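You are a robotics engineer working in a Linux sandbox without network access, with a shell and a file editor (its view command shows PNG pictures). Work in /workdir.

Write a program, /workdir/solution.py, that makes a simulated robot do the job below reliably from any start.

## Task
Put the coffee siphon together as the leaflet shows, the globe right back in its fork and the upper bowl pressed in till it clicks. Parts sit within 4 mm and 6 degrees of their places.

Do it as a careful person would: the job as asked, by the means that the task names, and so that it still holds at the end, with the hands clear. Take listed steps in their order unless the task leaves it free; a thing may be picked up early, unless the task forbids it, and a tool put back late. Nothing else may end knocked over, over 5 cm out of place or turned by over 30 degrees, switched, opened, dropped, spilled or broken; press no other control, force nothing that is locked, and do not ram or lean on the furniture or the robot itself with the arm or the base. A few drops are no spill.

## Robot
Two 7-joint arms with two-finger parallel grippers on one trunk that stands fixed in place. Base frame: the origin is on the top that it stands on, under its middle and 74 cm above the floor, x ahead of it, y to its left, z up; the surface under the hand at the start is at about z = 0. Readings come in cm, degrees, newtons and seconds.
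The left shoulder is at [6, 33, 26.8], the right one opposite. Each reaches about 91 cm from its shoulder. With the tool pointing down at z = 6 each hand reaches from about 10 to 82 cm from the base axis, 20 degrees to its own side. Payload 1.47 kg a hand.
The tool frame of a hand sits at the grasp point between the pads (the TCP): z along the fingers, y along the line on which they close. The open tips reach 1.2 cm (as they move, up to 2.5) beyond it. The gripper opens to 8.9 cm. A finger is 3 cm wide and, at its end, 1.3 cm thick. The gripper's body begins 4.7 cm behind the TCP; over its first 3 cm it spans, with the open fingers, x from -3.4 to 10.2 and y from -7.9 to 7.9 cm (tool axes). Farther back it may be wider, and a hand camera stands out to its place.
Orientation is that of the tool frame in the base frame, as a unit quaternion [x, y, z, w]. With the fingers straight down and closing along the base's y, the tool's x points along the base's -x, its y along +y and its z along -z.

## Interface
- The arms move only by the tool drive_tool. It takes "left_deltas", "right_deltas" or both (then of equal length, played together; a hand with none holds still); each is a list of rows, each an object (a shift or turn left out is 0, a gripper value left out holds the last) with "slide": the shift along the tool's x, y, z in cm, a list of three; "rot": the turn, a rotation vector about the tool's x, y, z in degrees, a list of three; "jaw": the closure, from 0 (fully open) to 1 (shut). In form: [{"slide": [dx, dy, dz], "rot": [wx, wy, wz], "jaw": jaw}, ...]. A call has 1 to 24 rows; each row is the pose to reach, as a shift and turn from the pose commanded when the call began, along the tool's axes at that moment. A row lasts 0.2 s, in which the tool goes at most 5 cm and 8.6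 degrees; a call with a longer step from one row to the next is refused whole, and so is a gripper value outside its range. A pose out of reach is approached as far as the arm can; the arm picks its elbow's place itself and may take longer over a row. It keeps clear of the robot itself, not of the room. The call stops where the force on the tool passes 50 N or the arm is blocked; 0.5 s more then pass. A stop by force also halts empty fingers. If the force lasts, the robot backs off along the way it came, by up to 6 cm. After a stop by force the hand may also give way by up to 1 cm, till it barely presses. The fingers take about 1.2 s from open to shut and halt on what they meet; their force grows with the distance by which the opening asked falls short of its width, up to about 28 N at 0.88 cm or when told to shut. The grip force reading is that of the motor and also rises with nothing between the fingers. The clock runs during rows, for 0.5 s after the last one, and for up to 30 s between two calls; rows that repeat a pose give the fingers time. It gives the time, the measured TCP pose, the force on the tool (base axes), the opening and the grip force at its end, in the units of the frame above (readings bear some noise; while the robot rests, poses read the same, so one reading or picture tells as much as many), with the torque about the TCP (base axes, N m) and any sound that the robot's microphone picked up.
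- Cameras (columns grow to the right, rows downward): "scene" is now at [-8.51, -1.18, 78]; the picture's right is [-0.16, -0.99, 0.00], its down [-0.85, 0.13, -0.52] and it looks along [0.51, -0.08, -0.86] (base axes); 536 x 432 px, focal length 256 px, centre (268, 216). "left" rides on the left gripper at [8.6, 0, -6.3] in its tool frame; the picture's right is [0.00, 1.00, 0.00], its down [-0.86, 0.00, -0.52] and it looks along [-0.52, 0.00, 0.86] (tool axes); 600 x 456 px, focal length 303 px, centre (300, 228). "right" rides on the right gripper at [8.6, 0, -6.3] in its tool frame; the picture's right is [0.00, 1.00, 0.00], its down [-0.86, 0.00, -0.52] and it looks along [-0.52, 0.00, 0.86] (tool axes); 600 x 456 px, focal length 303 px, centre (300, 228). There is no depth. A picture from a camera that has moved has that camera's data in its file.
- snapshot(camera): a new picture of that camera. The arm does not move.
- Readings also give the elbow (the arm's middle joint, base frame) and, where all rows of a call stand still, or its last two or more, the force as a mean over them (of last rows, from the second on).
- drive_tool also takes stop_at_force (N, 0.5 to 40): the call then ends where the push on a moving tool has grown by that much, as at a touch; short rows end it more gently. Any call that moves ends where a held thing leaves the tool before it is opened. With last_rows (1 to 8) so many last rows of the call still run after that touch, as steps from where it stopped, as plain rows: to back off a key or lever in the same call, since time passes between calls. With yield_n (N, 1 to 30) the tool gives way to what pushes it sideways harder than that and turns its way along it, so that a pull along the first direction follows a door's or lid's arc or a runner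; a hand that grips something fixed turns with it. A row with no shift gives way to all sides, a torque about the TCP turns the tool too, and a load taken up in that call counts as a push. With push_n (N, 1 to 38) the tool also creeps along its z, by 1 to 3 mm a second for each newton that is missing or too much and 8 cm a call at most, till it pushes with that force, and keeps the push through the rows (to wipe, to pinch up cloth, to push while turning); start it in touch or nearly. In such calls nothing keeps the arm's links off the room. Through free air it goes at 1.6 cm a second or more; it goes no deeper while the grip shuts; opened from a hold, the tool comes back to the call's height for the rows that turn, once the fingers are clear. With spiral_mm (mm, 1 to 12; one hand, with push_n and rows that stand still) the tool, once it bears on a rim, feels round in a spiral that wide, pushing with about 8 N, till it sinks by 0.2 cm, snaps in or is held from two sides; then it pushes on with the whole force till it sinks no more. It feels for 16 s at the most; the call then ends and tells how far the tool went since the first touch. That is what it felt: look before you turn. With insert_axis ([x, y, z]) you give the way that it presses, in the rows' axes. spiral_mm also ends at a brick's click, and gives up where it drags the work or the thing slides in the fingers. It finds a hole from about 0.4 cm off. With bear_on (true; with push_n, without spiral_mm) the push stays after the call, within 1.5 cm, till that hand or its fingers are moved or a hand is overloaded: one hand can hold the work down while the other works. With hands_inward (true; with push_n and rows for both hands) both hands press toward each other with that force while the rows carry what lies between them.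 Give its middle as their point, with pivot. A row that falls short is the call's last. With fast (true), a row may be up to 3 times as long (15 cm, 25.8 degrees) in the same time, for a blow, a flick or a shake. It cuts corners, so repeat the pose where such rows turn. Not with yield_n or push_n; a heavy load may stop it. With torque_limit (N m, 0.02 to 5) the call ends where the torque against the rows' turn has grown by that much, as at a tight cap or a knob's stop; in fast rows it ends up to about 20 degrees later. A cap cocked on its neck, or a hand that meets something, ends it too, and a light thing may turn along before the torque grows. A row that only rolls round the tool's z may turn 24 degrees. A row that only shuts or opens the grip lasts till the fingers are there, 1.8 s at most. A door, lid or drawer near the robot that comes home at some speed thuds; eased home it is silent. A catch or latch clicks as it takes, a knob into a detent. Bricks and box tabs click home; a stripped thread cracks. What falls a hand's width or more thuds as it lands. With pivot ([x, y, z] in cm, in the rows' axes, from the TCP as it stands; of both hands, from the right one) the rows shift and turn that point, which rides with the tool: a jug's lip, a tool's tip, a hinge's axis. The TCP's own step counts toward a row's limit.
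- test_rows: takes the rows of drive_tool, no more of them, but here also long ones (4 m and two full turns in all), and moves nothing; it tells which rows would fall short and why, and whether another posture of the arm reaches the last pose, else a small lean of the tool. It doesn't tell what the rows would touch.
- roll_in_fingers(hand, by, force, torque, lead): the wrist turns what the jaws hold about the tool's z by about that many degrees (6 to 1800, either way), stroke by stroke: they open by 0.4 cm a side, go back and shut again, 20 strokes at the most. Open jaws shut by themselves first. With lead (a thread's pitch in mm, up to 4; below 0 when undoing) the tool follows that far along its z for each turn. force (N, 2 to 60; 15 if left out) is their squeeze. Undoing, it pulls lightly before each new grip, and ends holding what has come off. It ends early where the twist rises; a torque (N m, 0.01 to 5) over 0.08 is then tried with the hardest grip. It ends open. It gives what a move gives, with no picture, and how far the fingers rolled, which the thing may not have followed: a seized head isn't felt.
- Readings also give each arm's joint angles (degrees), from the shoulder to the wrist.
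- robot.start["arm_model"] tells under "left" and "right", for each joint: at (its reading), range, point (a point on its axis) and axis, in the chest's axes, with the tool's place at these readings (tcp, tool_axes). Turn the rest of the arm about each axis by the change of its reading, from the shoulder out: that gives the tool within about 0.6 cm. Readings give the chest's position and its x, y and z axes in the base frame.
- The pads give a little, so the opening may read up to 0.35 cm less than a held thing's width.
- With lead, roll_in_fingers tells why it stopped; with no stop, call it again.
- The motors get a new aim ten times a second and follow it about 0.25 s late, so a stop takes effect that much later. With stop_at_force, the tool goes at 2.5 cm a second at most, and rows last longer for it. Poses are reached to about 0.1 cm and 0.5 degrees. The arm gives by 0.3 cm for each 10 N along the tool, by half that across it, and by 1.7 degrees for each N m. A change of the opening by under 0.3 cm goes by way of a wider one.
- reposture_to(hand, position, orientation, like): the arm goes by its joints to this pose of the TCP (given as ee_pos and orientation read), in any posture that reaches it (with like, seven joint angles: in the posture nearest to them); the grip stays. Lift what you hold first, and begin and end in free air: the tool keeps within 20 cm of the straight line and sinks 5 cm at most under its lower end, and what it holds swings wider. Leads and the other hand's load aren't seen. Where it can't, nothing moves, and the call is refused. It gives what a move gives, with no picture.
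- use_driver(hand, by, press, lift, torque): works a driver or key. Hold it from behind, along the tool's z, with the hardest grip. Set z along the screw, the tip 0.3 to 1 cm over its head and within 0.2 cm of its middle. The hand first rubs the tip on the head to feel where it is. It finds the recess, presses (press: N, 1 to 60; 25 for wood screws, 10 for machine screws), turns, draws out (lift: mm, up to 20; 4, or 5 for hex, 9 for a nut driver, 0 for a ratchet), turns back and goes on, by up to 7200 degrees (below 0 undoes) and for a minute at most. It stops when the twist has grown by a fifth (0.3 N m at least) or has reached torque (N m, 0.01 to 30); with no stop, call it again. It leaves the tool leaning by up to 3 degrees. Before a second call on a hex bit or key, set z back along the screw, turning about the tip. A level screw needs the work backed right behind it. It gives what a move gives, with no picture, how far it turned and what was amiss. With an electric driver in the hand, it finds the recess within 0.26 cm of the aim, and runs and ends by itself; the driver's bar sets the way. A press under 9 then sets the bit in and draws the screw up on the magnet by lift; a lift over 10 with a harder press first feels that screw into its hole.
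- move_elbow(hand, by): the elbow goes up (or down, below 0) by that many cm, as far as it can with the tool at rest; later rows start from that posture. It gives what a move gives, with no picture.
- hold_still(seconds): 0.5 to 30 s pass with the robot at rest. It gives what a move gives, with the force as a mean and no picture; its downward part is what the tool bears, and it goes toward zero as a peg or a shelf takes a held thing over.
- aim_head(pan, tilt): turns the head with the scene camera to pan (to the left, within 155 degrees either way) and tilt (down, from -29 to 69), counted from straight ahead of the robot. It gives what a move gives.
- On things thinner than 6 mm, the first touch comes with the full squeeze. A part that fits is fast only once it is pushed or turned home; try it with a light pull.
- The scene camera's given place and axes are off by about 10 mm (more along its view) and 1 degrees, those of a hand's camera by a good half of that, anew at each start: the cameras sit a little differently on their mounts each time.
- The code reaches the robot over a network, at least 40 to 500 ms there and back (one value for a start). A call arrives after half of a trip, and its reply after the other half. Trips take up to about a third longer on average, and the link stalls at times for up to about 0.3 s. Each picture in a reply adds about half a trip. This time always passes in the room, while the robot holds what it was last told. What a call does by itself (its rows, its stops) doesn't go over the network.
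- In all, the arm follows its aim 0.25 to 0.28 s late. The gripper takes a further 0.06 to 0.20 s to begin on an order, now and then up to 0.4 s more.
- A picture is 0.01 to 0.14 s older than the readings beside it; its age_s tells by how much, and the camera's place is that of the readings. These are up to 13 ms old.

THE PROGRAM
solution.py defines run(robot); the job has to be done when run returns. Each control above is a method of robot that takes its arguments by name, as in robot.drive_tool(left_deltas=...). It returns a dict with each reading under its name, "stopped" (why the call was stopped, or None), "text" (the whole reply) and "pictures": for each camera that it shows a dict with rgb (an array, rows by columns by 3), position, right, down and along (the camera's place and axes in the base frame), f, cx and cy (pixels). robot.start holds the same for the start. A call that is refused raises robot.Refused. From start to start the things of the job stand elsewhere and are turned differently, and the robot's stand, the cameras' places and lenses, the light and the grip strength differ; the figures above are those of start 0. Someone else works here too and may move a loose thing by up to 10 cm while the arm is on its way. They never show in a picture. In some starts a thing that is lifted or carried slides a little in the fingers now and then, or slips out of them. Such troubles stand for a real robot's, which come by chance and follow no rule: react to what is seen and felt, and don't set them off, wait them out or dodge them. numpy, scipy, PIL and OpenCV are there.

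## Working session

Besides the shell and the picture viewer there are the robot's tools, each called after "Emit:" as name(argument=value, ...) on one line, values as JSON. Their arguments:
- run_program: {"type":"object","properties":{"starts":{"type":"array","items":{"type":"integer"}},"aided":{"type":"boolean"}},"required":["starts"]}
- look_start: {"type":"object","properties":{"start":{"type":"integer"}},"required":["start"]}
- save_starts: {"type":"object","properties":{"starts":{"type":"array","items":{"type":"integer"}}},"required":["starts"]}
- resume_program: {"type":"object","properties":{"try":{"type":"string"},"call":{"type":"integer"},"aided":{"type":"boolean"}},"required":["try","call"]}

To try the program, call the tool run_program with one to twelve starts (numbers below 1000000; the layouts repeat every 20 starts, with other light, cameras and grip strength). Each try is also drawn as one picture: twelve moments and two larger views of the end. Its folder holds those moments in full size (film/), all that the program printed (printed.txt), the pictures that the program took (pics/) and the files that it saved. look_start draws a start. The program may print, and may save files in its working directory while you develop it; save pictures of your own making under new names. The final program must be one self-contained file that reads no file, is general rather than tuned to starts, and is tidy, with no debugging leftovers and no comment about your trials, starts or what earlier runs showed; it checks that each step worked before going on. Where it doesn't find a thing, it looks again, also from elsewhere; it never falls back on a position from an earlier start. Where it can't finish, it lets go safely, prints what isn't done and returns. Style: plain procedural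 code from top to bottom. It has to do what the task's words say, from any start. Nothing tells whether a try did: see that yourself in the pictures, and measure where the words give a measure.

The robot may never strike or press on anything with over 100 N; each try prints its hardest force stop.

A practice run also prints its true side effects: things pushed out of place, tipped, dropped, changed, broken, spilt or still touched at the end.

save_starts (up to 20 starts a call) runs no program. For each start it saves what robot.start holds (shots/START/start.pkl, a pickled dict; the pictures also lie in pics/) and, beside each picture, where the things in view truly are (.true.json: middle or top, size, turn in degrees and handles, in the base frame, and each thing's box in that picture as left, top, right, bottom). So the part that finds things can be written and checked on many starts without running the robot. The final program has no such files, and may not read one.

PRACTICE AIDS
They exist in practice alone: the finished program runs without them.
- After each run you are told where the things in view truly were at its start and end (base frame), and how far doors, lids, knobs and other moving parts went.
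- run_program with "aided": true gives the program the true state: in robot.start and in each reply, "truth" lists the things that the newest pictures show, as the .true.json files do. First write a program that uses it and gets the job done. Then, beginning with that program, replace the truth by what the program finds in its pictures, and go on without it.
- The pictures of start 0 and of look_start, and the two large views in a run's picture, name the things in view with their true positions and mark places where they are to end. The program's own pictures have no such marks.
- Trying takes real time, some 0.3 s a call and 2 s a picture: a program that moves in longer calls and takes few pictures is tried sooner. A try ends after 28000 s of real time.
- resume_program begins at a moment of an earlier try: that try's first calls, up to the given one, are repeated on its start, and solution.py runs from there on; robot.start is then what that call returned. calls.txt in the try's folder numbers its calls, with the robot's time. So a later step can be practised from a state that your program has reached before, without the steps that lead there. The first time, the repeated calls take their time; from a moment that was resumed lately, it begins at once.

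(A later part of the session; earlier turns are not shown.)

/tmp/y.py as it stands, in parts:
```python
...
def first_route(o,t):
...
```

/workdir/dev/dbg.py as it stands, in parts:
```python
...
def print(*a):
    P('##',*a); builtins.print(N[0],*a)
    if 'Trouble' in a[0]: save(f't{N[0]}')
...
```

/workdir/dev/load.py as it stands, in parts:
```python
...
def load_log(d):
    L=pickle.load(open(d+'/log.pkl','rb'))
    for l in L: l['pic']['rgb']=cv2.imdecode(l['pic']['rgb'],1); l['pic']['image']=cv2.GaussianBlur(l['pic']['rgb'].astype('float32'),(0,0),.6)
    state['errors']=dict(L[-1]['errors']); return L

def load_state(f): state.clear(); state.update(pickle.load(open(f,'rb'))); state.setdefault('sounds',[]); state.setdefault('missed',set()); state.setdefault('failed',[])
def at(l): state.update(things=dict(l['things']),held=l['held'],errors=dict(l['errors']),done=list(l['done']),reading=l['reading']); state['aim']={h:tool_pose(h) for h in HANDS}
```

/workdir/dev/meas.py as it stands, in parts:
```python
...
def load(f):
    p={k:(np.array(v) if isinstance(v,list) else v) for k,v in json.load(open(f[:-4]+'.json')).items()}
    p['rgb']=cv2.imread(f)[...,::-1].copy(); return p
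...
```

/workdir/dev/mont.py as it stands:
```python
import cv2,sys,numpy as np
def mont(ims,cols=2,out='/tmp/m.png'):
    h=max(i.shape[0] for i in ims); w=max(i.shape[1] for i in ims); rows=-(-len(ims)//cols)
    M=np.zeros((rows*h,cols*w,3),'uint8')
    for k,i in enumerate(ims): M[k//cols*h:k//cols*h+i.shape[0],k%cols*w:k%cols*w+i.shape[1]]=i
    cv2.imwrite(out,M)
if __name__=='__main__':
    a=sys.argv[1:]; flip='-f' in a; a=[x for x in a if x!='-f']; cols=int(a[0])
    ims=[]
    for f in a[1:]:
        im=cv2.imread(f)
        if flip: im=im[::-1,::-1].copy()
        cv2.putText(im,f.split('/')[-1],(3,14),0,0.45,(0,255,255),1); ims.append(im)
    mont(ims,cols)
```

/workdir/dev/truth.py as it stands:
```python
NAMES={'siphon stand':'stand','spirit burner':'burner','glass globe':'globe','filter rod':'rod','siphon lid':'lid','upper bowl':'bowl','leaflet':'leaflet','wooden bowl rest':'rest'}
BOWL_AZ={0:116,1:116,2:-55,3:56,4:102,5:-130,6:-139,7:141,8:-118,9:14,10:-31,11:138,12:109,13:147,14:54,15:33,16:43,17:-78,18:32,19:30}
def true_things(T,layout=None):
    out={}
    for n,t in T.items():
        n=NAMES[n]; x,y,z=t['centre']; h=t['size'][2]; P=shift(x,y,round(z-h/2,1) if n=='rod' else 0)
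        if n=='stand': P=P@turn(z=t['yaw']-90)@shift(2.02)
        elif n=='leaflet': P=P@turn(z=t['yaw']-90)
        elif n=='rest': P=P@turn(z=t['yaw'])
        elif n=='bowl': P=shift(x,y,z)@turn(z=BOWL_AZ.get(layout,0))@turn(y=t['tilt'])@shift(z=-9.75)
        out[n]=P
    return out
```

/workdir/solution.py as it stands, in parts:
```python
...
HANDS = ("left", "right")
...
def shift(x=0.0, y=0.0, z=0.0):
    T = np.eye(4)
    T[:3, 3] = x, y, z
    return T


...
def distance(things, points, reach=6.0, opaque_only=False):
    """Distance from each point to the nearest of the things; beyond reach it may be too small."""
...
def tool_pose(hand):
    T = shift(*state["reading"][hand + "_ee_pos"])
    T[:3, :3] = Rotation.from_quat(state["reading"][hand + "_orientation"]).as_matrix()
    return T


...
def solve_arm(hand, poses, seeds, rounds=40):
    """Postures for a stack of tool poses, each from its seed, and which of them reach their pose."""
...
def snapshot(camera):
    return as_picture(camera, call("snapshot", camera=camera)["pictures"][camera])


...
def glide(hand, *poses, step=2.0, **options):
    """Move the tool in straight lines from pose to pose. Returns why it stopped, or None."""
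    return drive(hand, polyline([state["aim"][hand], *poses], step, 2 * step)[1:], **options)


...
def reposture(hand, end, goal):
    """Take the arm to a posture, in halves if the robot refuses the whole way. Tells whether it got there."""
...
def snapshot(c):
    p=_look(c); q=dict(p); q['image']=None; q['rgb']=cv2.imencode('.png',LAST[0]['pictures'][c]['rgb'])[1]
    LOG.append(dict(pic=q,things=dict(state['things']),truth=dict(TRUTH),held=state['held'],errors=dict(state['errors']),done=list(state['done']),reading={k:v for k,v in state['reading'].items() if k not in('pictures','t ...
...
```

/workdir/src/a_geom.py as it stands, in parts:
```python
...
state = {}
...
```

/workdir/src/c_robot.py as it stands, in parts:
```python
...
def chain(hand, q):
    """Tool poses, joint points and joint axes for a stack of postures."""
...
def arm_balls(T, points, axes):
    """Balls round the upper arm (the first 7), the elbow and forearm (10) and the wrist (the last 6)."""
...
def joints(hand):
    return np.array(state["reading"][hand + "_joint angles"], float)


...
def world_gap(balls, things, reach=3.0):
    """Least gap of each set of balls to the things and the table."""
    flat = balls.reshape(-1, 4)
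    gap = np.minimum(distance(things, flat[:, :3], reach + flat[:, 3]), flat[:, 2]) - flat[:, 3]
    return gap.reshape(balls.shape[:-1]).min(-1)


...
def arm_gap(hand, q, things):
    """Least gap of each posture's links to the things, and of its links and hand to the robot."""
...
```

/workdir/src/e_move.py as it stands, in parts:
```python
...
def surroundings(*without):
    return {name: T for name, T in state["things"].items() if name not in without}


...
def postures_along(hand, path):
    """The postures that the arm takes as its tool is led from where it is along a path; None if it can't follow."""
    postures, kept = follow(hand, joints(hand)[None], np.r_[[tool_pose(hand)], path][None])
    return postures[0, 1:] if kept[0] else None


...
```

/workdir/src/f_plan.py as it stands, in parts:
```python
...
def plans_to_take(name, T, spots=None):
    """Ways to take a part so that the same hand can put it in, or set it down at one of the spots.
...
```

```bash
cd /workdir && cat src/f_plan.py; sed -n 60,86p runs/033_start179/calls.txt | cut -c1-260; ls runs/033_start179 runs/033_start179/film
```

```text
# ---------------------------------------------------------------- ways to take a part and to put it in

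HOST = {"burner": "stand", "globe": "stand", "bowl": "globe", "rod": "bowl", "lid": "bowl"}
SEAT = {"burner": BASE_TOP, "globe": FORK_TOP - COLLAR_LOW, "bowl": GLOBE_TOP - BOWL_SEAT,
        "rod": BOWL_RIM - ROD_SUNK - ROD_TOP, "lid": BOWL_RIM - LID_SEAT}

# The hand's angle from the vertical as it sets the burner under the fork, with its camera underneath or on top.
UNDER_FORK = (49, -73)


def grip(width, height, inset, tilt, cost=0.0, final=True):
    """A hold across a part's axis, whose point at this height lies inset from the fingertips.

    tilt: the hand's angle from the axis, above 0 with its camera underneath.
    final: whether the part can be put in with this hold, and not only be moved on the table.
    """
    pose = shift(z=height) @ turn(y=tilt) @ turn(x=180) @ shift(z=inset - tip_depth(width))
    return {"width": width, "pose": pose, "cost": cost, "final": final}


GRIPS = {
    "burner": [grip(4.9, 2.5, 0.9, 42, 0.5), grip(4.9, 2.45, 0.85, -66)]
    + [grip(4.9, 1.9, 1.0, t, abs(t) / 30, final=False) for t in (0, -25, 25, -50, 50)]
    + [grip(4.9, 1.7, 1.0, t, 2.5, final=False) for t in (-138, -115, -90, 90, 115, 138)],
    "globe": [grip(4.92, 10.9, 1.0, 0)] + [grip(4.92, 11.2, 0.95, t, 5) for t in (-20, 20)]
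    + [grip(4.92, 11.55, 0.9, t, 7) for t in (-85, -60, 60, 85)]
    + [grip(4.92, 10.5, 1.2, t, 6, final=False) for t in (-80, -55, 55, 80)]
    + [grip(7.76, 3.8, 1.1, t, 7, final=False) for t in (-135, -110, -85, -62, 62, 85, 110, 135)],
    "bowl": [grip(5.84, 15.2, 1.5, t, abs(abs(t) - 80) / 40) for t in (-95, -75, -55, 55, 75, 95)]
    + [grip(5.84, 17.3, 1.2, t, 2.5) for t in (-90, -70, 70, 90)]
    + [grip(3.1, 7.5, 0.75, t, 1, final=False) for t in (-105, -90, -70, 70, 90, 105)]
    + [grip(1.16, 6.0, 0.8, t, 2.5, final=False) for t in (-90, 90)]
    + [grip(1.16, 4.5, 0.7, t, 3.5, final=False) for t in (-70, 70)],
    "rod": [grip(1.3, 11.8, 0.9, 0)] + [grip(1.3, 12.0, 0.8, t, 5) for t in (-25, 25)]
    + [grip(1.3, 12.2, 0.5, t, 6) for t in (-92, 92)]
    + [grip(2.0, height, inset, side * t, 7, final=False) for side in (-1, 1) for height, inset, t in (
        (5.3, 0.9, 93), (4.6, 0.4, 68), (6.0, 0.4, 118), (3.9, -0.2, 48), (6.7, -0.2, 138))],
    "lid": [grip(1.78, 2.5, 0.9, 0)] + [grip(1.78, 2.8, 0.7, t, 5) for t in (-20, 20)]
    + [grip(6.16, 1.9, 0.8, t, 7) for t in (-95, -80, 80, 95)] + [grip(6.16, 0.8, 0.7, 150, 7, final=False)],
}


def seat(name):
    """Where a part belongs, with the x axis of the stand."""
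    host = state["things"][HOST[name]]
    z = host[:3, 2]
    y = unit(np.cross(z, state["things"]["stand"][:3, 0]))
    T = host.copy()
    T[:3, :3] = np.array([np.cross(y, z), y, z]).T
    return T @ shift(z=SEAT[name])


def is_due(name):
    """Whether all parts that come before this one are in place."""
    return set(PARTS[:PARTS.index(name)]) <= set(state["done"])


def between(poses, counts):
    """A path through the poses with so many steps from each to the next."""
    out = [poses[0]]
    for a, b, n in zip(poses, poses[1:], counts):
        d = to_twist(inverse(a) @ b)
        out += [a @ from_twist(d * k / n) for k in range(1, n + 1)]
    return np.array(out)


def hold_on(T, tool):
    """The tool's pose on a part, with the part's frame spun about its axis as in the grips."""
    hold = inverse(T) @ tool
    return turn(z=-np.degrees(np.arctan2(hold[0, 1], -hold[1, 1]))) @ hold


def way_in(name, hold, spin):
    """Four poses of a part on its way to where it is let go. hold is the tool's pose on the part."""
    T, spun = seat(name), turn(z=spin)
    if name == "burner":
        tilt = np.degrees(np.arctan2(-hold[0, 2], -hold[2, 2]))
        side, angle = np.sign(tilt), np.clip(UNDER_FORK[int(tilt < 0)] - tilt, -14, 14)
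        lean = shift(2.3 * np.sign(angle)) @ turn(y=angle) @ shift(-2.3 * np.sign(angle))
        return np.array([T @ spun @ shift(side * x, 0, z) @ lean for x, z in ((6, 5), (4, 0.9), (0, 0.9), (0, 0))])
    if name == "globe":
        return np.array([T @ shift(x, 0, z) @ spun for x, z in ((8, 4), (7.5, 0.35), (-0.07, 0.35), (-0.07, 0))])
    fingers_on_rim = ROD_SUNK + ROD_TOP - apply(hold, finger_balls(1.3)[:, :3])[:, 2].min()
    heights = {"bowl": (13, 11, 2.5, 0), "rod": (15.5, 14, 6, fingers_on_rim + 0.35), "lid": (6, 3, 1.2, 0)}[name]
    return np.array([T @ shift(z=z) @ spun for z in heights])


def way_out(name, tool, far):
    """Where the open hand draws back to from a part that it has put in."""
    if name == "burner":
        return shift(*(-far * unit(tool[:3, 2] * [1, 1, 0]) + UP)) @ tool
    return shift(z=0.5) @ tool @ shift(z=-far)


def squeeze_cost(gap):
    return 2.5 * np.maximum(1.2 - gap, 0) ** 2 + 0.2 * np.maximum(3 - gap, 0)


def ways_to_put(name, hold, width, spins=None):
    """Tool paths that put a part in and leave it, as (cost, path, spin)."""
    things, found = surroundings(name), []
    strangers = surroundings(*PARTS[:PARTS.index(name) + 1], "stand")
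    balls, load = hand_balls(width + 0.8), thing_balls(name)
    for spin in spins or np.arange(0, 360, 7.5 if name == "burner" else 15):
        poses = way_in(name, hold, spin) @ hold
        for first, far in ((poses[0], 7), (shift(z=2) @ poses[1], 4.5)):
            path = between([first, *poses[1:], way_out(name, poses[-1], far)], (2, 4, 1, 3))
            palm = world_gap(moved(path, PALM), things).min()
            if palm < 0.35 or world_gap(moved(path, balls), things).min() < 0.03:
                continue
            gap = min(palm, world_gap(moved(path[:8] @ inverse(hold), load), strangers).min())
            if gap > 0.35:
                found.append((squeeze_cost(gap) + (7 - far) / 2, path, spin))
                break
    return found


def ways_to_push():
    """Tool paths on which shut fingertips come up to the globe's collar from before the fork, as (cost, path)."""
    globe, fingers, found = state["things"]["globe"], finger_balls(0), []
    tips = fingers[(fingers[:, 3] == 0) & (fingers[:, 2] > tip_depth(0) - 1.2), :3]
    for bearing, tilt, roll in product(range(-120, 121, 30), (30, 45, 65, 90), range(0, 360, 90)):
        tool = turn(z=bearing) @ turn(y=tilt) @ turn(x=180) @ turn(z=roll)
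        points = apply(tool, tips)
        lead = points[points[:, 0] < points[:, 0].min() + 0.15].mean(0)
        for z in (-0.9, -0.4, 0.5):
            touch = globe @ shift(*[COLLAR_RADIUS, 0, GLOBE_TOP + z] - lead) @ tool
            near = shift(*globe[:3, 0]) @ touch
            path = np.array([near @ shift(z=-6), near @ shift(z=-3), near, touch])
            gap = min(world_gap(moved(path, hand_balls(0)), surroundings("globe")).min(),
                      world_gap(moved(path[:3], hand_balls(0)), {"globe": globe}).min())
            if gap > 0.3 and world_gap(moved(touch[None], fingers), {"globe": globe})[0] < 0.3:
                found.append((squeeze_cost(gap) + squeeze_cost(world_gap(moved(path, PALM), surroundings()).min() - 0.7)
                              + abs(bearing) / 45, path))
                break
    return found


def own_side_first(hand, ways):
    """The ways, with more cost on those in which the wrist crosses over into the other arm's view."""
    side = 1 if hand == "left" else -1
    return [(cost + 2 * max(side * path[7][1, 2], 0), path, spin) for cost, path, spin in ways]


def natural_tilts(name):
    """The tilts at which a part can be set down: its usual one, and those not far from the one that it has now."""
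    tilt = angle_between(state["things"][name][:3, 2], UP)
    return [t for t in TILTS[name] if t == TILTS[name][0] or -55 < t - tilt < 18]


def settled(name, T):
    """The pose in which a part that is let go on the table comes to rest."""
    tilt = min(TILTS[name], key=lambda t: abs(t - angle_between(T[:3, 2], UP)))
    return shift(*centre_of(name, T)[:2]) @ turn(z=np.degrees(np.arctan2(T[1, 2], T[0, 2]))) @ resting(name, tilt)


def free_spots(name, tilt, count):
    """Poses at this tilt in which a part stands on free table, the roomiest and nearest first."""
    pose, near = resting(name, tilt), state["things"][name][:2, 3]
    sides_in = -ConvexHull(state["table"]).equations
    grid = np.mgrid[6:80:3, -54:55:3].reshape(2, -1).T
    grid = grid[(grid @ sides_in[:, :2].T + sides_in[:, 2]).min(1) > 2]
    turned = np.array([turn(z=a) @ pose for a in (range(0, 360, 30) if tilt else [0])])
    poses = np.concatenate([shift(x, y) @ turned for x, y in grid])
    points = apply(poses, thing_balls(name)[::5, :3])
    inside = (points[..., :2] @ sides_in[:, :2].T + sides_in[:, 2]).min((1, 2))
    posts = np.array([MAST[0], column_balls("left")[0], column_balls("right")[0]])
    from_posts = np.linalg.norm(points[:, :, None, :2] - posts[:, :2], axis=-1).min((1, 2)) - 10
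    gap = distance(surroundings(name, "unseen"), points.reshape(-1, 3), 9).reshape(len(poses), -1).min(1)
    room = np.min([gap, from_posts, 3 * inside + 4, 0 * gap + 9], 0)
    worth = room - np.linalg.norm(poses[:, :2, 3] - near, axis=1) / 20
    spots = []
    for pose in poses[[i for i in np.argsort(-worth) if room[i] > 1]]:
        if all(np.linalg.norm(pose[:3, 3] - s[:3, 3]) + angle_between(pose[:3, 2], s[:3, 2]) / 10 > 8 for s in spots):
            spots.append(pose)
            if len(spots) == count:
                break
    return spots


def ways_to_set_down(name, hold, width, spots):
    """Tool paths that set a part down at one of the spots and leave it, as (cost, path, spot)."""
    things, found, balls = surroundings(name, "unseen"), [], hand_balls(width + 1.0)
    for k, spot in enumerate(spots):
        tools = np.array([spot @ turn(z=spin) @ hold for spin in range(0, 360, 15)])
        for tool in tools[(tools[:, 2, 2] < 0.12) & (abs(tools[:, 2, 1]) < 0.3)]:
            path = between([shift(z=9) @ tool, tool, shift(z=1) @ tool @ shift(z=-7)], (3, 2))
            if world_gap(moved(path, balls), things).min() > 0.15:
                found.append((squeeze_cost(world_gap(moved(path, PALM), things).min()) + 0.4 * k + 4 * abs(tool[2, 1]),
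                              path, spot))
    return found


def ways_clear(name, T, tool, balls):
    """The shortest ways by which a hand gets a part that it holds clear of the others, as (cost, poses)."""
    things, load, found = surroundings(name), thing_balls(name), []
    in_a_hole = T[2, 2] > 0.8 and distance(things, apply(T, SHAPES[name]["edges"][:, 0])).min() < -0.45
    floor = -3.0 if in_a_hole else np.minimum(distance(things, apply(T, load[:, :3])) - 0.15, 0.4)
    ahead = T[:3, 2] if T[2, 2] < 0.9 else state["things"]["stand"][:3, 0]
    height = 14 if name in ("bowl", "rod") and T[2, 3] > 7.5 else 8
    for far in (0, 2, 4, 6, 8, 11, 14):
        for a in np.arctan2(ahead[1], ahead[0]) + np.arange(8 if far else 1) * np.pi / 4:
            x, y = far * np.cos(a), far * np.sin(a)
            moves = between([np.eye(4), shift(z=0.5), shift(x, y, 0.5), shift(x, y, height)], (1, 6, 6))
            gaps = distance(things, apply(moves @ T, load[:, :3]).reshape(-1, 3)).reshape(len(moves), -1)
            if (gaps >= floor).all() and world_gap(moved(moves @ tool, balls), things).min() > 0.15:
                found.append((0.3 * far + squeeze_cost(gaps[8:].min()) / 3 * bool(far), moves[[1, 7, 13]] @ tool))
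        if found:
            break
    return found


def ways_to_take(name, T, hold):
    """Tool paths that take a thing and lift it, as (cost, path, opening on the way there)."""
    things, found = surroundings(name), []
    shut = hand_balls(hold["width"])
    level = np.degrees(np.arctan2(T[2, 1], T[2, 0]))
    tools = np.array([T @ turn(z=level + spin) @ hold["pose"] for spin in range(0, 360, 15)])
    tools[:, 2, 3] += np.clip(0.21 - world_gap(moved(tools, shut), {}), 0, 0.35)
    tools = tools[tools[:, 2, 2] < (0.1 if T[2, 3] > 10 else -0.2)]
    for tool in tools[world_gap(moved(tools, shut), things) > 0.2] if len(tools) else []:
        best = None
        for extra, before in [(e, b) for e in (2.6, 1.2) for b in (tool @ shift(z=-7), shift(z=7) @ tool)]:
            width = min(hold["width"] + extra, OPEN)
            balls = moved(between([before, tool], [5]), hand_balls(width))
            gap = world_gap(balls, things).min()
            cost = squeeze_cost(gap) + (2.6 - extra) * 0.7
            if gap > 0.2 and (not best or cost < best[0] - 0.05) and world_gap(balls[:-1], {name: T}).min() > 0.2:
                best = cost, before, width
        roll = abs(np.degrees(np.arcsin(tool[2, 1])))
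        for cost, poses in ways_clear(name, T, tool, shut) if best else []:
            found.append((best[0] + cost + roll / 15 + hold["cost"],
                          between([best[1], tool, *poses], (2, 1, 3, 2)), best[2]))
    return found


def best_postures(hand, ways, things, tries=8):
    """The ways that the arm can follow, as (cost, way, postures), the best first."""
    if not ways:
        return []
    ranked = rank_postures(hand, np.array([way[1] for way in ways]), things, joints(hand), tries)
    return sorted([(cost + ways[i][0], ways[i], q) for cost, i, q in ranked], key=lambda entry: entry[0])


def plans_to_take(name, T, spots=None):
    """Ways to take a part so that the same hand can put it in, or set it down at one of the spots.

    Each is (cost, hand, hold, way, postures), and the best comes first.
    """
    plans = []
    for hold in sorted(GRIPS[name], key=lambda hold: hold["cost"]):
        if (spots is None and not hold["final"]) or (plans and plans[0][0] < hold["cost"] + 2):
            continue
        takes = ways_to_take(name, T, hold)
        if not takes:
            continue
        if spots is None:
            onward = ways_to_put(name, hold["pose"], hold["width"])
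        else:
            onward = ways_to_set_down(name, hold["pose"], hold["width"], spots)
        for hand in HANDS:
            ends = best_postures(hand, onward, surroundings(name))
            if ends:
                spare = ends[min(3, len(ends) - 1)][0] + 2 / len(ends)
                spare += state["failed"].count((name, hand, hold["width"]))
                plans += [(cost + spare, hand, hold, way, q)
                          for cost, way, q in best_postures(hand, takes, surroundings())[:3]]
        plans.sort(key=lambda plan: plan[0])
    return plans


60 154.0 s drive_tool
61 157.8 s drive_tool
62 158.9 s hold_still
63 159.0 s snapshot
64 164.7 s drive_tool
65 170.3 s drive_tool
66 175.5 s drive_tool
67 177.8 s hold_still
68 177.8 s snapshot
69 179.3 s drive_tool
70 183.2 s drive_tool
71 187.1 s drive_tool
72 188.1 s hold_still
73 188.2 s snapshot
74 190.4 s drive_tool
75 191.5 s hold_still
76 191.6 s snapshot
77 193.8 s drive_tool
78 195.9 s drive_tool
79 200.3 s drive_tool
80 201.6 s hold_still
81 201.7 s snapshot
82 207.6 s drive_tool
83 209.7 s hold_still
84 213.3 s drive_tool
85 215.3 s drive_tool
86 221.2 s drive_tool
runs/033_start179:
calls.txt
film
film.png
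log.pkl
log.txt
pics
printed.txt
solution.py
state_144.pkl
state_212.pkl
state_282.pkl
state_339.pkl
state_37.pkl
state_401.pkl
state_t83.pkl

runs/033_start179/film:
00_0s.png
01_106s.png
02_154s.png
03_283s.png
04_428s.png
05_499s.png
06_617s.png
07_674s.png
08_779s.png
09_884s.png
10_896s.png
11_924s.png
```

```bash
cd /workdir && export OMP_NUM_THREADS=1 OPENBLAS_NUM_THREADS=1 && cat dev/load.py && cat > dev/q1.py <<'E'
exec(open('/workdir/dev/load.py').read())
import pickle
S=pickle.load(open('runs/033_start179/state_37.pkl','rb')); state.update(S)
L=pickle.load(open('runs/033_start179/log.pkl','rb'))
for i in range(12,19):
    e=L[i]; state['reading']=e['reading']; state['things']=e['things']; state['booked']={}
    r=e['reading']
    print(i,e['pic']['camera'],r['time_s'],r['right_joint angles'],r['right_ee_pos'],r['right_elbow'])
    q=joints('right')[None]; fr=chain('right',q); arm=arm_balls(*fr)
    print('   ',{n:round(float(world_gap(arm,{n:T},30)[0]),1) for n,T in e['things'].items()},'table',(arm[0,:,2]-arm[0,:,3]).min().round(1),'self',arm_gap('right',q,{}).round(1))
    print('   ',{n:(t['centre'],t['tilt']) for n,t in e['truth'].items() if n in('globe','leaflet','stand')})
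E
python3 dev/q1.py
```

```text
import sys,glob,pickle,json,time
sys.path.insert(0,'/workdir/dev')
for _f in sorted(glob.glob('/workdir/src/[a-z]_*.py')): exec(compile(open(_f).read(),_f,'exec'))
np.set_printoptions(precision=2, suppress=True, linewidth=170)
def start_of(s): return pickle.load(open(f'/workdir/shots/{s}/start.pkl','rb'))
def truth_of(s):
    T={}
    for c in ['scene','left','right']:
        for t in json.load(open(f'/workdir/shots/{s%20}/pics/000_{c}.true.json'))['things']: T[t['name']]=t
    return T
exec(open('/workdir/dev/truth.py').read())
from mont import mont
def load_data(d):
    D=pickle.load(open(d+'/data.pkl','rb')); st=D['start']
    state.clear(); state.update(arms={h:arm_model(st['arm_model'][h],np.array(st['chest position'])) for h in HANDS},booked={},held=None,done=[],reading=st,plans=0,errors={c:np.zeros(6) for c in ('scene','left','right')})
    pics=[]
    for l in D['log']:
        state['reading']=l['reading']; p=as_picture(l['cam'],l['pic']); p['tag']=l['tag']; p['rgb']=l['pic']['rgb']; p['reading']=l['reading']; pics.append(p)
    return D,pics
def overlay(p,things,names=None,z=2,crop=None,gain=1.4):
    im=cv2.resize(np.clip(p['rgb'][...,::-1]*float(gain),0,255).astype('uint8'),None,fx=z,fy=z,interpolation=cv2.INTER_CUBIC); allp=[]
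    for n in names or things:
        i=contours([p],n,things)[0]; px=project(p,apply(things[n],SHAPES[n]['edges'][i,0]))[0]
        for u,v in (px+.5)*z-.5: cv2.circle(im,(int(round(u)),int(round(v))),1 if z>2 else 0,(0,0,255) if z>2 else (0,255,255),-1)
    if crop:
        c=(project(p,np.array([crop[0]]))[0][0]*z).astype(int); h=crop[1]
        im=cv2.copyMakeBorder(im,h,h,h,h,cv2.BORDER_CONSTANT); c=np.clip(c,0,[600*z,456*z]); im=im[c[1]:c[1]+2*h,c[0]:c[0]+2*h]
    return im

def load_log(d):
    L=pickle.load(open(d+'/log.pkl','rb'))
    for l in L: l['pic']['rgb']=cv2.imdecode(l['pic']['rgb'],1); l['pic']['image']=cv2.GaussianBlur(l['pic']['rgb'].astype('float32'),(0,0),.6)
    state['errors']=dict(L[-1]['errors']); return L

def load_state(f): state.clear(); state.update(pickle.load(open(f,'rb'))); state.setdefault('sounds',[]); state.setdefault('missed',set()); state.setdefault('failed',[])
def at(l): state.update(things=dict(l['things']),held=l['held'],errors=dict(l['errors']),done=list(l['done']),reading=l['reading']); state['aim']={h:tool_pose(h) for h in HANDS}
12 scene 126.3 [-19.6, 7.8, 28.3, 113.2, -4.3, 60.0, 71.0] [55.41, -26.53, 20.08] [14.81, -33.5, 55.16]
    {'stand': 23.6, 'rest': 23.9, 'leaflet': 22.0, 'burner': 23.9, 'lid': 23.9, 'globe': 18.7, 'bowl': 23.9, 'rod': 23.9} table 23.9 self [21.]
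    {'stand': ([44.2, -15.3, 8.9], 0), 'globe': ([55.4, -26.5, 13.5], 0), 'leaflet': ([48.9, -60.5, 13.3], 0)}
13 scene 158.9 [-48.1, -17.9, 38.6, 135.6, -167.0, -59.3, -152.4] [29.99, -33.1, 20.25] [5.07, -26.96, 56.01]
    {'stand': 23.8, 'rest': 23.8, 'leaflet': 14.8, 'burner': 23.8, 'lid': 23.8, 'globe': 15.8, 'bowl': 23.8, 'rod': 23.8} table 23.8 self [5.5]
    {'stand': ([44.2, -15.3, 8.9], 0), 'globe': ([30.4, -33.4, 5.6], 0), 'leaflet': ([48.9, -60.5, 13.3], 0)}
14 scene 177.8 [-67.9, -11.9, -20.8, 104.4, 39.5, 113.8, -108.0] [21.99, -62.52, 43.96] [3.71, -32.49, 56.46]
    {'stand': 23.9, 'rest': 23.9, 'leaflet': 22.3, 'burner': 23.9, 'lid': 23.9, 'globe': 16.0, 'bowl': 23.9, 'rod': 23.9} table 23.9 self [16.1]
    {'stand': ([44.2, -15.3, 8.9], 0), 'globe': ([30.4, -33.4, 5.6], 0), 'leaflet': ([48.9, -60.5, 13.3], 0)}
15 right 188.1 [-4.2, 73.6, 20.8, 48.5, 35.0, 96.3, -125.9] [61.5, -8.02, 5.92] [35.62, -33.06, 30.26]
    {'stand': 10.5, 'rest': 10.5, 'leaflet': 3.4, 'burner': 10.5, 'lid': 10.5, 'globe': 10.5, 'bowl': 10.5, 'rod': 10.5} table 10.5 self [10.5]
    {'stand': ([44.2, -15.3, 8.9], 0), 'globe': ([30.4, -33.4, 5.6], 0), 'leaflet': ([48.9, -60.5, 13.3], 0)}
16 right 191.5 [-3.4, 70.0, 21.3, 57.9, 36.1, 90.1, -128.2] [59.6, -5.48, 4.51] [35.68, -32.88, 32.06]
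    {'stand': 9.2, 'rest': 9.2, 'leaflet': 4.6, 'burner': 9.2, 'lid': 9.2, 'globe': 9.2, 'bowl': 9.2, 'rod': 9.2} table 9.2 self [9.2]
    {'stand': ([44.2, -15.3, 8.9], 0), 'globe': ([30.4, -33.4, 5.6], 0), 'leaflet': ([48.9, -60.5, 13.3], 0)}
17 scene 201.6 [-4.1, 59.0, 24.0, 68.6, 38.2, 87.6, -125.3] [57.8, -2.8, 11.12] [33.62, -32.92, 37.88]
    {'stand': 13.8, 'rest': 15.8, 'leaflet': 7.9, 'burner': 15.8, 'lid': 15.8, 'globe': 15.8, 'bowl': 15.8, 'rod': 15.8} table 15.8 self [15.8]
    {'stand': ([44.2, -15.3, 8.9], 0), 'globe': ([30.4, -33.4, 5.6], 0), 'leaflet': ([48.9, -60.5, 13.3], 0)}
18 scene 224.3 [-72.3, 3.9, -13.2, 86.6, 37.8, 127.7, -133.7] [23.6, -63.96, 43.89] [6.91, -40.08, 55.38]
    {'stand': 23.9, 'rest': 23.9, 'leaflet': 21.3, 'lid': 23.9, 'globe': 16.1, 'bowl': 23.9, 'rod': 23.9, 'unseen': 4.1} table 23.9 self [13.1]
    {'stand': ([44.2, -15.3, 8.9], 0), 'globe': ([30.4, -33.4, 5.6], 0), 'leaflet': ([48.8, -60.5, 13.3], 0)}
```

```bash
cd /workdir && grep -n -i -B1 -A12 "leaflet" src/b_shapes.py | head -70; cat shots/19/pics/000_scene.true.json | python3 -c "
import json,sys
for t in json.load(sys.stdin)['things']:
    if 'leaf' in t['name']: print(t)"; ls runs/033_start179/pics | head -30
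```

```text
6-PARTS = ("burner", "globe", "bowl", "rod", "lid")
7:FIXTURES = ("stand", "rest", "leaflet")
8-BOARD = shift(9.63, 0, 0.58) @ turn(y=-30)
9-
10-SHAPES = {
11-    "stand": shape(
12-        prism(mirrored(arc(4.15, 3.22, 3.05, 0, 95) + arc(-8.15, 2.14, 3.05, 95, 180)), 0, BASE_TOP, DARK),
13-        lathe([(2.7, BASE_TOP), (3.1, BASE_TOP), (3.1, 1.85), (3, RING_TOP), (2.8, RING_TOP), (2.7, 1.85)], STEEL),
14-        lathe([(0, BASE_TOP), (0.56, BASE_TOP), (0.56, 4.5), (0.85, 4.5), (1.3, 6), (1.3, 13), (0.88, 15), (0.56, 15),
15-               (0.56, 16.8), (0.85, 16.95), (0.85, 17.4), (0.65, 17.7), (0, 17.7)], STEEL, shift(-8.2)),
16-        prism(mirrored(arc(0, 0, 1.97, 180, 90) + [(2.65, 1.97), (3.4, 2.3), (3.4, 3), (-1.8, 3), (-4.2, 1.1),
17-                                                   (-9.45, 1.1)]), FORK_TOP - 0.6, FORK_TOP, STEEL)),
18-    "burner": shape(
19-        lathe([(0, 0), (2.3, 0), (2.48, 0.18), (2.48, 2.4), (2.32, 2.62), (1.15, 3.23), (1.15, 3.6), (0.62, 3.6),
--
37-        block(-7, -6, -3.2, 3.2, 0.6, 8.65, WARM), block(6, 7, -3.2, 3.2, 0.6, 8.65, WARM)),
38:    "leaflet": shape(
39-        block(-0.2, 0, -21, 21, 0, 30, PALE, BOARD), block(-9.65, 9.65, -21, 21, 0, 0.5, PALE),
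40-        *[prism([(-8.5, 0.5), (9, 0.5), (-2.5, 20)], y - 0.15, y + 0.15, PALE, turn(x=90)) for y in (-14, 14)]),
41-    "unseen": shape(
42-        prism(mirrored([(100, 90), (-30, 90), (-30, 34)] + arc(6, 33, 16, 175, -175, 16) + [(-30, 32)]), 0, 27, PALE)),
43-}
44-
45-
{'name': 'leaflet', 'centre': [48.9, -60.5, 13.3], 'size': [42.0, 19.3, 26.5], 'yaw': 123.0, 'tilt': 0, 'foot_top_z': [0.0, 26.5], 'box': [365, 164, 509, 257]}
000_left.json
000_left.png
000_right.json
000_right.png
000_scene.json
000_scene.png
014_scene.json
014_scene.png
016_left.json
016_left.png
018_right.json
018_right.png
022_left.json
022_left.png
026_left.json
026_left.png
032_left.json
032_left.png
038_right.json
038_right.png
041_right.json
041_right.png
045_right.json
045_right.png
050_scene.json
050_scene.png
055_right.json
055_right.png
058_right.json
058_right.png
```

```bash
cd /workdir && export OMP_NUM_THREADS=1 OPENBLAS_NUM_THREADS=1 && cat > dev/q2.py <<'E'
exec(open('/workdir/dev/load.py').read())
load_state('runs/033_start179/state_37.pkl')
L=load_log('runs/033_start179')
at(L[14]); print(state['things'].keys(), state['held'])
T=state['things']; h='right'
goalq=np.array(L[15]['reading']['right_joint angles'])
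for seed in range(0,60,6):
    state['plans']=seed
    plans=plans_to_take('burner',T['burner'])
    opts=[(cost, hand, way[1], q, way[2]) for cost, hand, _, way, q in plans]
    k,route=first_route(opts,surroundings())
    _,hand,path,post,w=opts[k]
    print(seed,k,hand,[r.round() for r in route],'end tool',path[0][:3,3], 'gap at end',arm_gap(hand,post,surroundings()).min())
    stops = [q for a, b in zip(route, route[1:]) for q in np.linspace(a, b, int(abs(b - a).max() / 60) + 2)[1:]]
    legs = [np.linspace(a, b, int(abs(b - a).max() / 6) + 2)[1:] for a, b in zip([route[0], *stops], stops)]
    Q=np.concatenate(legs); P=chain(hand,Q)[0]
    led=postures_along(hand,P)
    print('   planned',arm_gap(hand,Q,surroundings()).round(1))
    if led is not None: print('   led    ',arm_gap(hand,led,surroundings()).round(1),led[-1].round(), 'real',goalq)
E
python3 dev/q2.py
```

```text
dict_keys(['stand', 'rest', 'leaflet', 'burner', 'lid', 'globe', 'bowl', 'rod']) None
0 0 right [array([ -68.,  -12.,  -21.,  104.,   40.,  114., -108.]), array([   5.,   73.,   -1.,   46.,   54.,  103., -131.])] end tool [61.6  -8.1   5.88] gap at end 3.977528415765579
   planned [16.3 16.5 16.6 16.7 16.8 17.  14.4 11.6  8.5  6.   3.5  4.3  3.5  3.3  3.3  4.4]
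   led     [16.2 16.5 16.6 16.8 17.1 17.1 14.4 11.6  8.5  6.   5.1  3.8  3.2  3.2  2.4  3.5] [  -4.   74.   20.   48.   36.   97. -126.] real [  -4.2   73.6   20.8   48.5   35.    96.3 -125.9]
6 2 right [array([ -68.,  -12.,  -21.,  104.,   40.,  114., -108.]), array([   0.,   73.,   10.,   47.,   45.,  100., -128.])] end tool [61.6  -8.1   5.88] gap at end 3.2359470077914745
   planned [16.3 16.5 16.7 16.9 17.  16.5 13.8 11.   7.9  5.9  3.1  3.9  3.6  3.7  3.4  4.8]
   led     [16.3 16.5 16.7 17.  17.2 16.5 13.8 11.   7.9  5.9  4.8  3.5  3.1  3.   2.3  3.3] [  -4.   74.   21.   48.   35.   96. -126.] real [  -4.2   73.6   20.8   48.5   35.    96.3 -125.9]
12 0 right [array([ -68.,  -12.,  -21.,  104.,   40.,  114., -108.]), array([  11.,   55.,  -12.,   81.,   68.,   90., -140.])] end tool [59.84 -9.06  5.88] gap at end 3.716915835911558
   planned [16.5 16.8 17.1 17.4 16.6 12.8  9.7  6.4  4.5  3.6  3.8  4.2  4.   4.2]
   led     [16.5 16.8 17.2 17.6 16.6 12.8  9.7  6.4  4.   3.3  3.2  3.5  4.9  3. ] [ -10.   55.   19.   82.   47.   76. -133.] real [  -4.2   73.6   20.8   48.5   35.    96.3 -125.9]
18 0 right [array([ -68.,  -12.,  -21.,  104.,   40.,  114., -108.]), array([   5.,   73.,   -0.,   46.,   53.,  103., -130.])] end tool [61.6  -8.1   5.88] gap at end 3.843537468797483
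   planned [16.3 16.5 16.6 16.7 16.9 17.  14.3 11.5  8.5  6.   3.5  4.3  3.6  3.3  3.2  4.3]
   led     [16.3 16.5 16.6 16.8 17.1 17.  14.3 11.5  8.5  6.   5.1  3.8  3.2  3.1  2.4  3.4] [  -4.   74.   20.   48.   36.   97. -126.] real [  -4.2   73.6   20.8   48.5   35.    96.3 -125.9]
24 1 right [array([ -68.,  -12.,  -21.,  104.,   40.,  114., -108.]), array([   9.,   73.,  -11.,   46.,   62.,  106., -132.])] end tool [61.6  -8.1   5.88] gap at end 3.9221327543572295
   planned [16.2 16.4 16.5 16.6 16.6 16.7 14.7 11.9  8.9  6.1  3.8  4.5  3.4  3.6  3.   3.9]
   led     [16.2 16.4 16.5 16.7 16.9 17.2 14.7 11.9  8.9  6.1  3.1  3.9  3.3  3.2  2.5  3.6] [  -3.   74.   19.   48.   37.   97. -126.] real [  -4.2   73.6   20.8   48.5   35.    96.3 -125.9]
30 0 right [array([ -68.,  -12.,  -21.,  104.,   40.,  114., -108.]), array([  10.,   74.,  -14.,   46.,   65.,  107., -133.])] end tool [61.6  -8.1   5.88] gap at end 4.261012963862776
   planned [16.2 16.3 16.4 16.5 16.6 16.7 14.8 12.   9.   6.1  3.9  4.5  3.4  3.6  3.2  4.3]
   led     [16.2 16.3 16.5 16.7 16.9 17.2 14.8 12.   9.   6.1  3.2  4.   3.4  3.   2.5  3.7] [  -3.   74.   18.   48.   37.   97. -126.] real [  -4.2   73.6   20.8   48.5   35.    96.3 -125.9]
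36 1 right [array([ -68.,  -12.,  -21.,  104.,   40.,  114., -108.]), array([  11.,   55.,  -12.,   81.,   69.,   91., -140.])] end tool [59.84 -9.06  5.88] gap at end 3.6907628027284813
   planned [16.5 16.8 17.1 17.4 16.6 12.8  9.7  6.4  4.5  3.6  3.8  4.2  4.   4.2]
   led     [16.5 16.8 17.2 17.6 16.6 12.8  9.7  6.4  4.   3.3  3.2  3.5  4.9  3. ] [ -10.   55.   19.   82.   47.   76. -133.] real [  -4.2   73.6   20.8   48.5   35.    96.3 -125.9]
42 0 right [array([ -68.,  -12.,  -21.,  104.,   40.,  114., -108.]), array([  -1.,   62.,   12.,   51.,   45.,  103., -122.]), array([  -0.,   73.,   12.,   47.,   43.,   99., -128.])] end tool [61.6  -8.1   5.88] gap at end 4.115716007781779
   planned [16.3 16.5 16.6 16.8 16.9 17.1 14.8 12.1 10.4  7.7  7.1  6.6  6.7  4.5  4.9  4.6]
   led     [16.3 16.5 16.7 16.9 17.1 17.3 14.8 12.1 10.2  7.3  6.7  6.   5.4  3.2  3.7  3.3] [  -4.   74.   21.   48.   35.   97. -126.] real [  -4.2   73.6   20.8   48.5   35.    96.3 -125.9]
48 1 right [array([ -68.,  -12.,  -21.,  104.,   40.,  114., -108.]), array([  11.,   74.,  -16.,   45.,   67.,  108., -133.])] end tool [61.6  -8.1   5.88] gap at end 4.50844943975189
   planned [16.2 16.3 16.4 16.5 16.5 16.6 14.8 12.   9.   6.1  3.9  4.5  3.3  3.7  3.4  4.5]
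   led     [16.2 16.3 16.5 16.7 16.9 17.1 14.8 12.   9.   6.1  3.2  4.   3.4  3.1  2.5  3.7] [  -3.   74.   18.   48.   38.   97. -126.] real [  -4.2   73.6   20.8   48.5   35.    96.3 -125.9]
54 0 right [array([ -68.,  -12.,  -21.,  104.,   40.,  114., -108.]), array([-68.,  -6., -23.,  83.,  47., 127., -98.]), array([   1.,   54.,    3.,   81.,   59.,   84., -137.])] end tool [59.84 -9.06  5.88] gap at end 3.8854916422207504
   planned [15.2 14.3 13.3 12.4 13.4 14.4 15.4 16.4 17.1 13.9  9.1  4.8  3.2  5.3  3.3  3.9]
   led     [15.2 14.3 13.3 12.4 13.4 14.5 15.6 16.6 17.4 13.9  9.1  4.8  5.1  4.9  5.5  3.1] [  -9.   55.   17.   82.   49.   77. -133.] real [  -4.2   73.6   20.8   48.5   35.    96.3 -125.9]
```

```bash
cd /workdir && ls runs/033_start179/pics | sed -n 30,50p; python3 -c "
import cv2,numpy as np
a=cv2.imread('runs/033_start179/pics/081_scene.png'); b=cv2.imread('runs/033_start179/pics/068_scene.png')
cv2.imwrite('/tmp/v.png',cv2.resize(np.hstack([b,a]),None,fx=1.4,fy=1.4))"
```

```text
058_right.png
065_scene.json
065_scene.png
080_scene.json
080_scene.png
086_scene.json
086_scene.png
092_right.json
092_right.png
095_right.json
095_right.png
101_scene.json
101_scene.png
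111_scene.json
111_scene.png
113_left.json
113_left.png
115_right.json
115_right.png
121_left.json
121_left.png[ WARN:0@0.009] global loadsave.cpp:275 findDecoder imread_('runs/033_start179/pics/081_scene.png'): can't open/read file: check file path/integrity
[ WARN:0@0.009] global loadsave.cpp:275 findDecoder imread_('runs/033_start179/pics/068_scene.png'): can't open/read file: check file path/integrity
Traceback (most recent call last):
  File "<string>", line 4, in <module>
    cv2.imwrite('/tmp/v.png',cv2.resize(np.hstack([b,a]),None,fx=1.4,fy=1.4))
                             ~~~~~~~~~~^^^^^^^^^^^^^^^^^^^^^^^^^^^^^^^^^^^^^
cv2.error: OpenCV(4.12.0) :-1: error: (-5:Bad argument) in function 'resize'
> Overload resolution failed:
>  - src data type = object is not supported
>  - Expected Ptr<cv::UMat> for argument 'src'
```

```bash
cd /workdir && export OMP_NUM_THREADS=1 OPENBLAS_NUM_THREADS=1 && cat > dev/x_lean.py <<'E'

import pickle
def run(robot):
    state.update(pickle.load(open('/workdir/runs/033_start179/state_37.pkl','rb')),robot=robot,reading=robot.start,sounds=[])
    L=pickle.load(open('/workdir/runs/033_start179/log.pkl','rb'))
    state['things']=L[14]['things']; state['held']=None; h='right'
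    state['aim']={k:tool_pose(k) for k in HANDS}
    r=L[15]['reading']; G=shift(*r['right_ee_pos']); G[:3,:3]=Rotation.from_quat(r['right_orientation']).as_matrix()
    q1=solve_arm(h,G[None],np.array([[5.,73,-1,46,54,103,-131]]))[0][0]
    Q=np.linspace(joints(h),q1,61)[1:]; Pp=chain(h,Q)[0]
    glide(h,*Pp[:34],step=3.5)
    for k in range(34,60):
        glide(h,Pp[k],step=1.0)
        q=joints(h)[None]; arm=arm_balls(*chain(h,q))[0]
        g=distance({'leaflet':state['things']['leaflet']},arm[:,:3],20)-arm[:,3]
        print(k,joints(h).round(),g.min().round(1),g.argmin(),[l for l in state['reading']['text'].split('\n') if 'leant' in l])
        if k in(44,48,52,56): snapshot('scene')
E
cat src/[a-z]_*.py dev/x_lean.py > solution.py
```

```text
(no output)
```

Emit:
resume_program(try="033_start179", call=69, aided=true)

```text
start 179: the program ran to its end; ended at 215 s after 31 calls; force stops 0; side effects: none; picture: runs/034_start179/film.png
truly, at the start (base frame, cm): siphon stand middle [44.2, -15.3, 8.9], turned -50.0 degrees; spirit burner middle [57.0, -1.8, 2.3], turned -104.0 degrees; glass globe middle [55.5, -26.6, 5.6], turned 135.0 degrees; filter rod middle [25.8, 8.9, 12.1], turned 122.0 degrees; siphon lid middle [31.3, 19.7, 1.6], turned 152.0 degrees; upper bowl middle [37.9, 0.0, 2.5], turned 120.0 degrees; wooden bowl rest middle [28.3, 5.1, 5.2], turned 122.0 degrees; leaflet middle [48.9, -60.5, 13.3], turned 123.0 degrees
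truly, at the end (base frame, cm): siphon stand middle [44.2, -15.3, 8.9], turned -50.0 degrees; spirit burner middle [57.0, -1.8, 2.3], turned -104.0 degrees; glass globe middle [30.3, -33.3, 5.6], turned 146.0 degrees; filter rod middle [25.8, 8.9, 12.1], turned 122.0 degrees; siphon lid middle [31.3, 19.7, 1.6], turned 152.0 degrees; upper bowl middle [37.9, 0.0, 2.5], turned 120.0 degrees; leaflet middle [48.9, -60.5, 13.3], turned 123.0 degrees
34 [-176.  -19.   85.   53.  -94.  -24.    3.] 17.7 3 []
35 [-176.  -21.   84.   52.  -95.  -25.    7.] 17.6 3 []
36 [-176.  -22.   82.   52.  -96.  -26.    9.] 17.4 3 []
37 [-175.  -21.   83.   53. -101.  -25.   13.] 17.4 3 []
38 [-175.  -23.   82.   53. -101.  -27.   16.] 17.2 3 []
39 [-175.  -23.   83.   52. -109.  -28.   24.] 17.1 3 []
40 [-176.  -25.   82.   51. -108.  -30.   26.] 17.0 3 []
41 [-174.  -27.   80.   52. -109.  -33.   30.] 16.6 3 []
42 [-174.  -27.   82.   52. -114.  -35.   36.] 16.5 3 []
43 [-175.  -30.   81.   50. -114.  -41.   40.] 16.2 3 []
44 [-176.  -30.   84.   50. -118.  -44.   44.] 16.2 3 []
45 [-174.  -31.   84.   52. -118.  -44.   44.] 16.0 3 []
46 [-176.  -33.   85.   50. -117.  -50.   46.] 15.8 3 []
47 [-175.  -36.   83.   51. -114.  -54.   46.] 15.5 3 []
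48 [-175.  -37.   84.   51. -113.  -57.   46.] 15.4 3 []
49 [-175.  -38.   85.   50. -113.  -61.   48.] 15.2 3 []
50 [-175.  -40.   86.   50. -112.  -65.   49.] 15.0 3 []
51 [-175.  -43.   85.   51. -108.  -70.   48.] 14.6 3 []
52 [-174.  -44.   87.   51. -107.  -74.   48.] 14.4 3 []
53 [-175.  -46.   89.   50. -106.  -78.   49.] 14.4 8 []
54 [-174.  -50.   89.   50. -102.  -84.   48.] 13.4 8 []
55 [-175.  -60.   84.   48.  -89.  -95.   49.] 10.4 8 []
56 [-174.  -60.   96.   47.  -94.  -96.   49.] 10.5 8 []
57 [-175.  -60.  106.   44.  -99.  -96.   51.] 10.4 8 []
58 [-174.  -60.  111.   46. -100.  -96.   50.] 10.7 8 []
59 [-174.  -61.  117.   46. -103.  -96.   50.] 10.7 8 []
```

```bash
cd /workdir && python3 - <<'E'
s=open('dev/x_lean.py').read()
s=s.replace("    q1=solve","    q0=np.array(L[14]['reading']['right_joint angles'])\n    print('at',joints(h)); print(reposture(h,q0,tool_pose(h)),joints(h))\n    q1=solve")
open('dev/x_lean.py','w').write(s)
E
cat src/[a-z]_*.py dev/x_lean.py > solution.py
```

```text
(no output)
```

Emit:
resume_program(try="033_start179", call=69, aided=true)

```text
start 179: the program ran to its end; ended at 232 s after 33 calls; force stops 27, the hardest at 63 N; side effects: siphon leaflet is still touched; picture: runs/035_start179/film.png
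truly, at the start (base frame, cm): siphon stand middle [44.2, -15.3, 8.9], turned -50.0 degrees; spirit burner middle [57.0, -1.8, 2.3], turned -104.0 degrees; glass globe middle [55.5, -26.6, 5.6], turned 135.0 degrees; filter rod middle [25.8, 8.9, 12.1], turned 122.0 degrees; siphon lid middle [31.3, 19.7, 1.6], turned 152.0 degrees; upper bowl middle [37.9, 0.0, 2.5], turned 120.0 degrees; wooden bowl rest middle [28.3, 5.1, 5.2], turned 122.0 degrees; leaflet middle [48.9, -60.5, 13.3], turned 123.0 degrees
truly, at the end (base frame, cm): siphon stand middle [40.0, -11.7, 8.9], turned -16.0 degrees; spirit burner middle [57.8, 0.2, 2.3], turned -113.0 degrees; glass globe middle [30.3, -33.3, 5.6], turned 146.0 degrees; filter rod middle [25.8, 8.9, 12.1], turned 122.0 degrees; siphon lid middle [31.3, 19.7, 1.6], turned 152.0 degrees; upper bowl middle [37.9, 0.0, 2.5], turned 120.0 degrees; leaflet middle [64.0, -17.3, 13.3], turned 150.0 degrees
at [-174.8  -32.7   87.7   75.4 -159.9  -54.3   11.7]
False [ -55.5  -15.8   -0.4  117.2  -43.5   42.7 -125.1]
34 [ -34.   32.   17.   75.    0.   77. -122.] 15.8 18 []
35 [ -33.   33.   18.   74.    1.   77. -121.] 16.0 18 []
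36 [ -32.   34.   18.   72.    2.   78. -121.] 15.9 15 []
37 [ -32.   35.   19.   71.    2.   80. -120.] 15.9 15 []
38 [ -31.   35.   19.   70.    3.   80. -120.] 15.7 15 []
39 [ -31.   36.   20.   70.    4.   80. -120.] 15.5 15 []
40 [ -31.   36.   20.   70.    4.   79. -119.] 15.3 15 []
41 [ -30.   37.   21.   69.    5.   80. -119.] 15.0 7 []
42 [ -29.   38.   22.   67.    5.   81. -118.] 15.5 7 []
43 [ -29.   38.   22.   67.    6.   81. -118.] 15.3 7 []
44 [ -28.   38.   22.   66.    6.   82. -118.] 15.0 7 []
45 [ -28.   40.   23.   65.    6.   82. -117.] 14.4 7 []
46 [ -28.   40.   24.   64.    7.   83. -118.] 13.9 7 []
47 [ -27.   42.   24.   62.    8.   84. -118.] 13.3 7 []
48 [ -26.   42.   25.   61.    8.   84. -117.] 12.9 7 []
49 [ -26.   43.   25.   60.    8.   86. -117.] 12.3 7 []
50 [ -25.   44.   26.   59.    9.   86. -117.] 11.8 7 []
51 [ -25.   45.   27.   58.    9.   87. -116.] 11.5 7 []
52 [ -24.   46.   27.   57.   10.   88. -116.] 10.9 7 []
53 [ -23.   47.   28.   55.   10.   89. -116.] 10.3 7 []
54 [ -22.   48.   29.   54.   10.   89. -117.] 9.8 7 []
55 [ -22.   48.   29.   55.   10.   89. -117.] 9.8 7 []
56 [ -22.   48.   30.   56.   11.   88. -117.] 9.9 7 []
57 [ -21.   48.   31.   55.   11.   88. -117.] 9.6 7 []
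58 [ -20.   48.   32.   55.   12.   88. -117.] 9.5 7 []
59 [ -19.   49.   32.   55.   12.   88. -117.] 9.4 7 []
```

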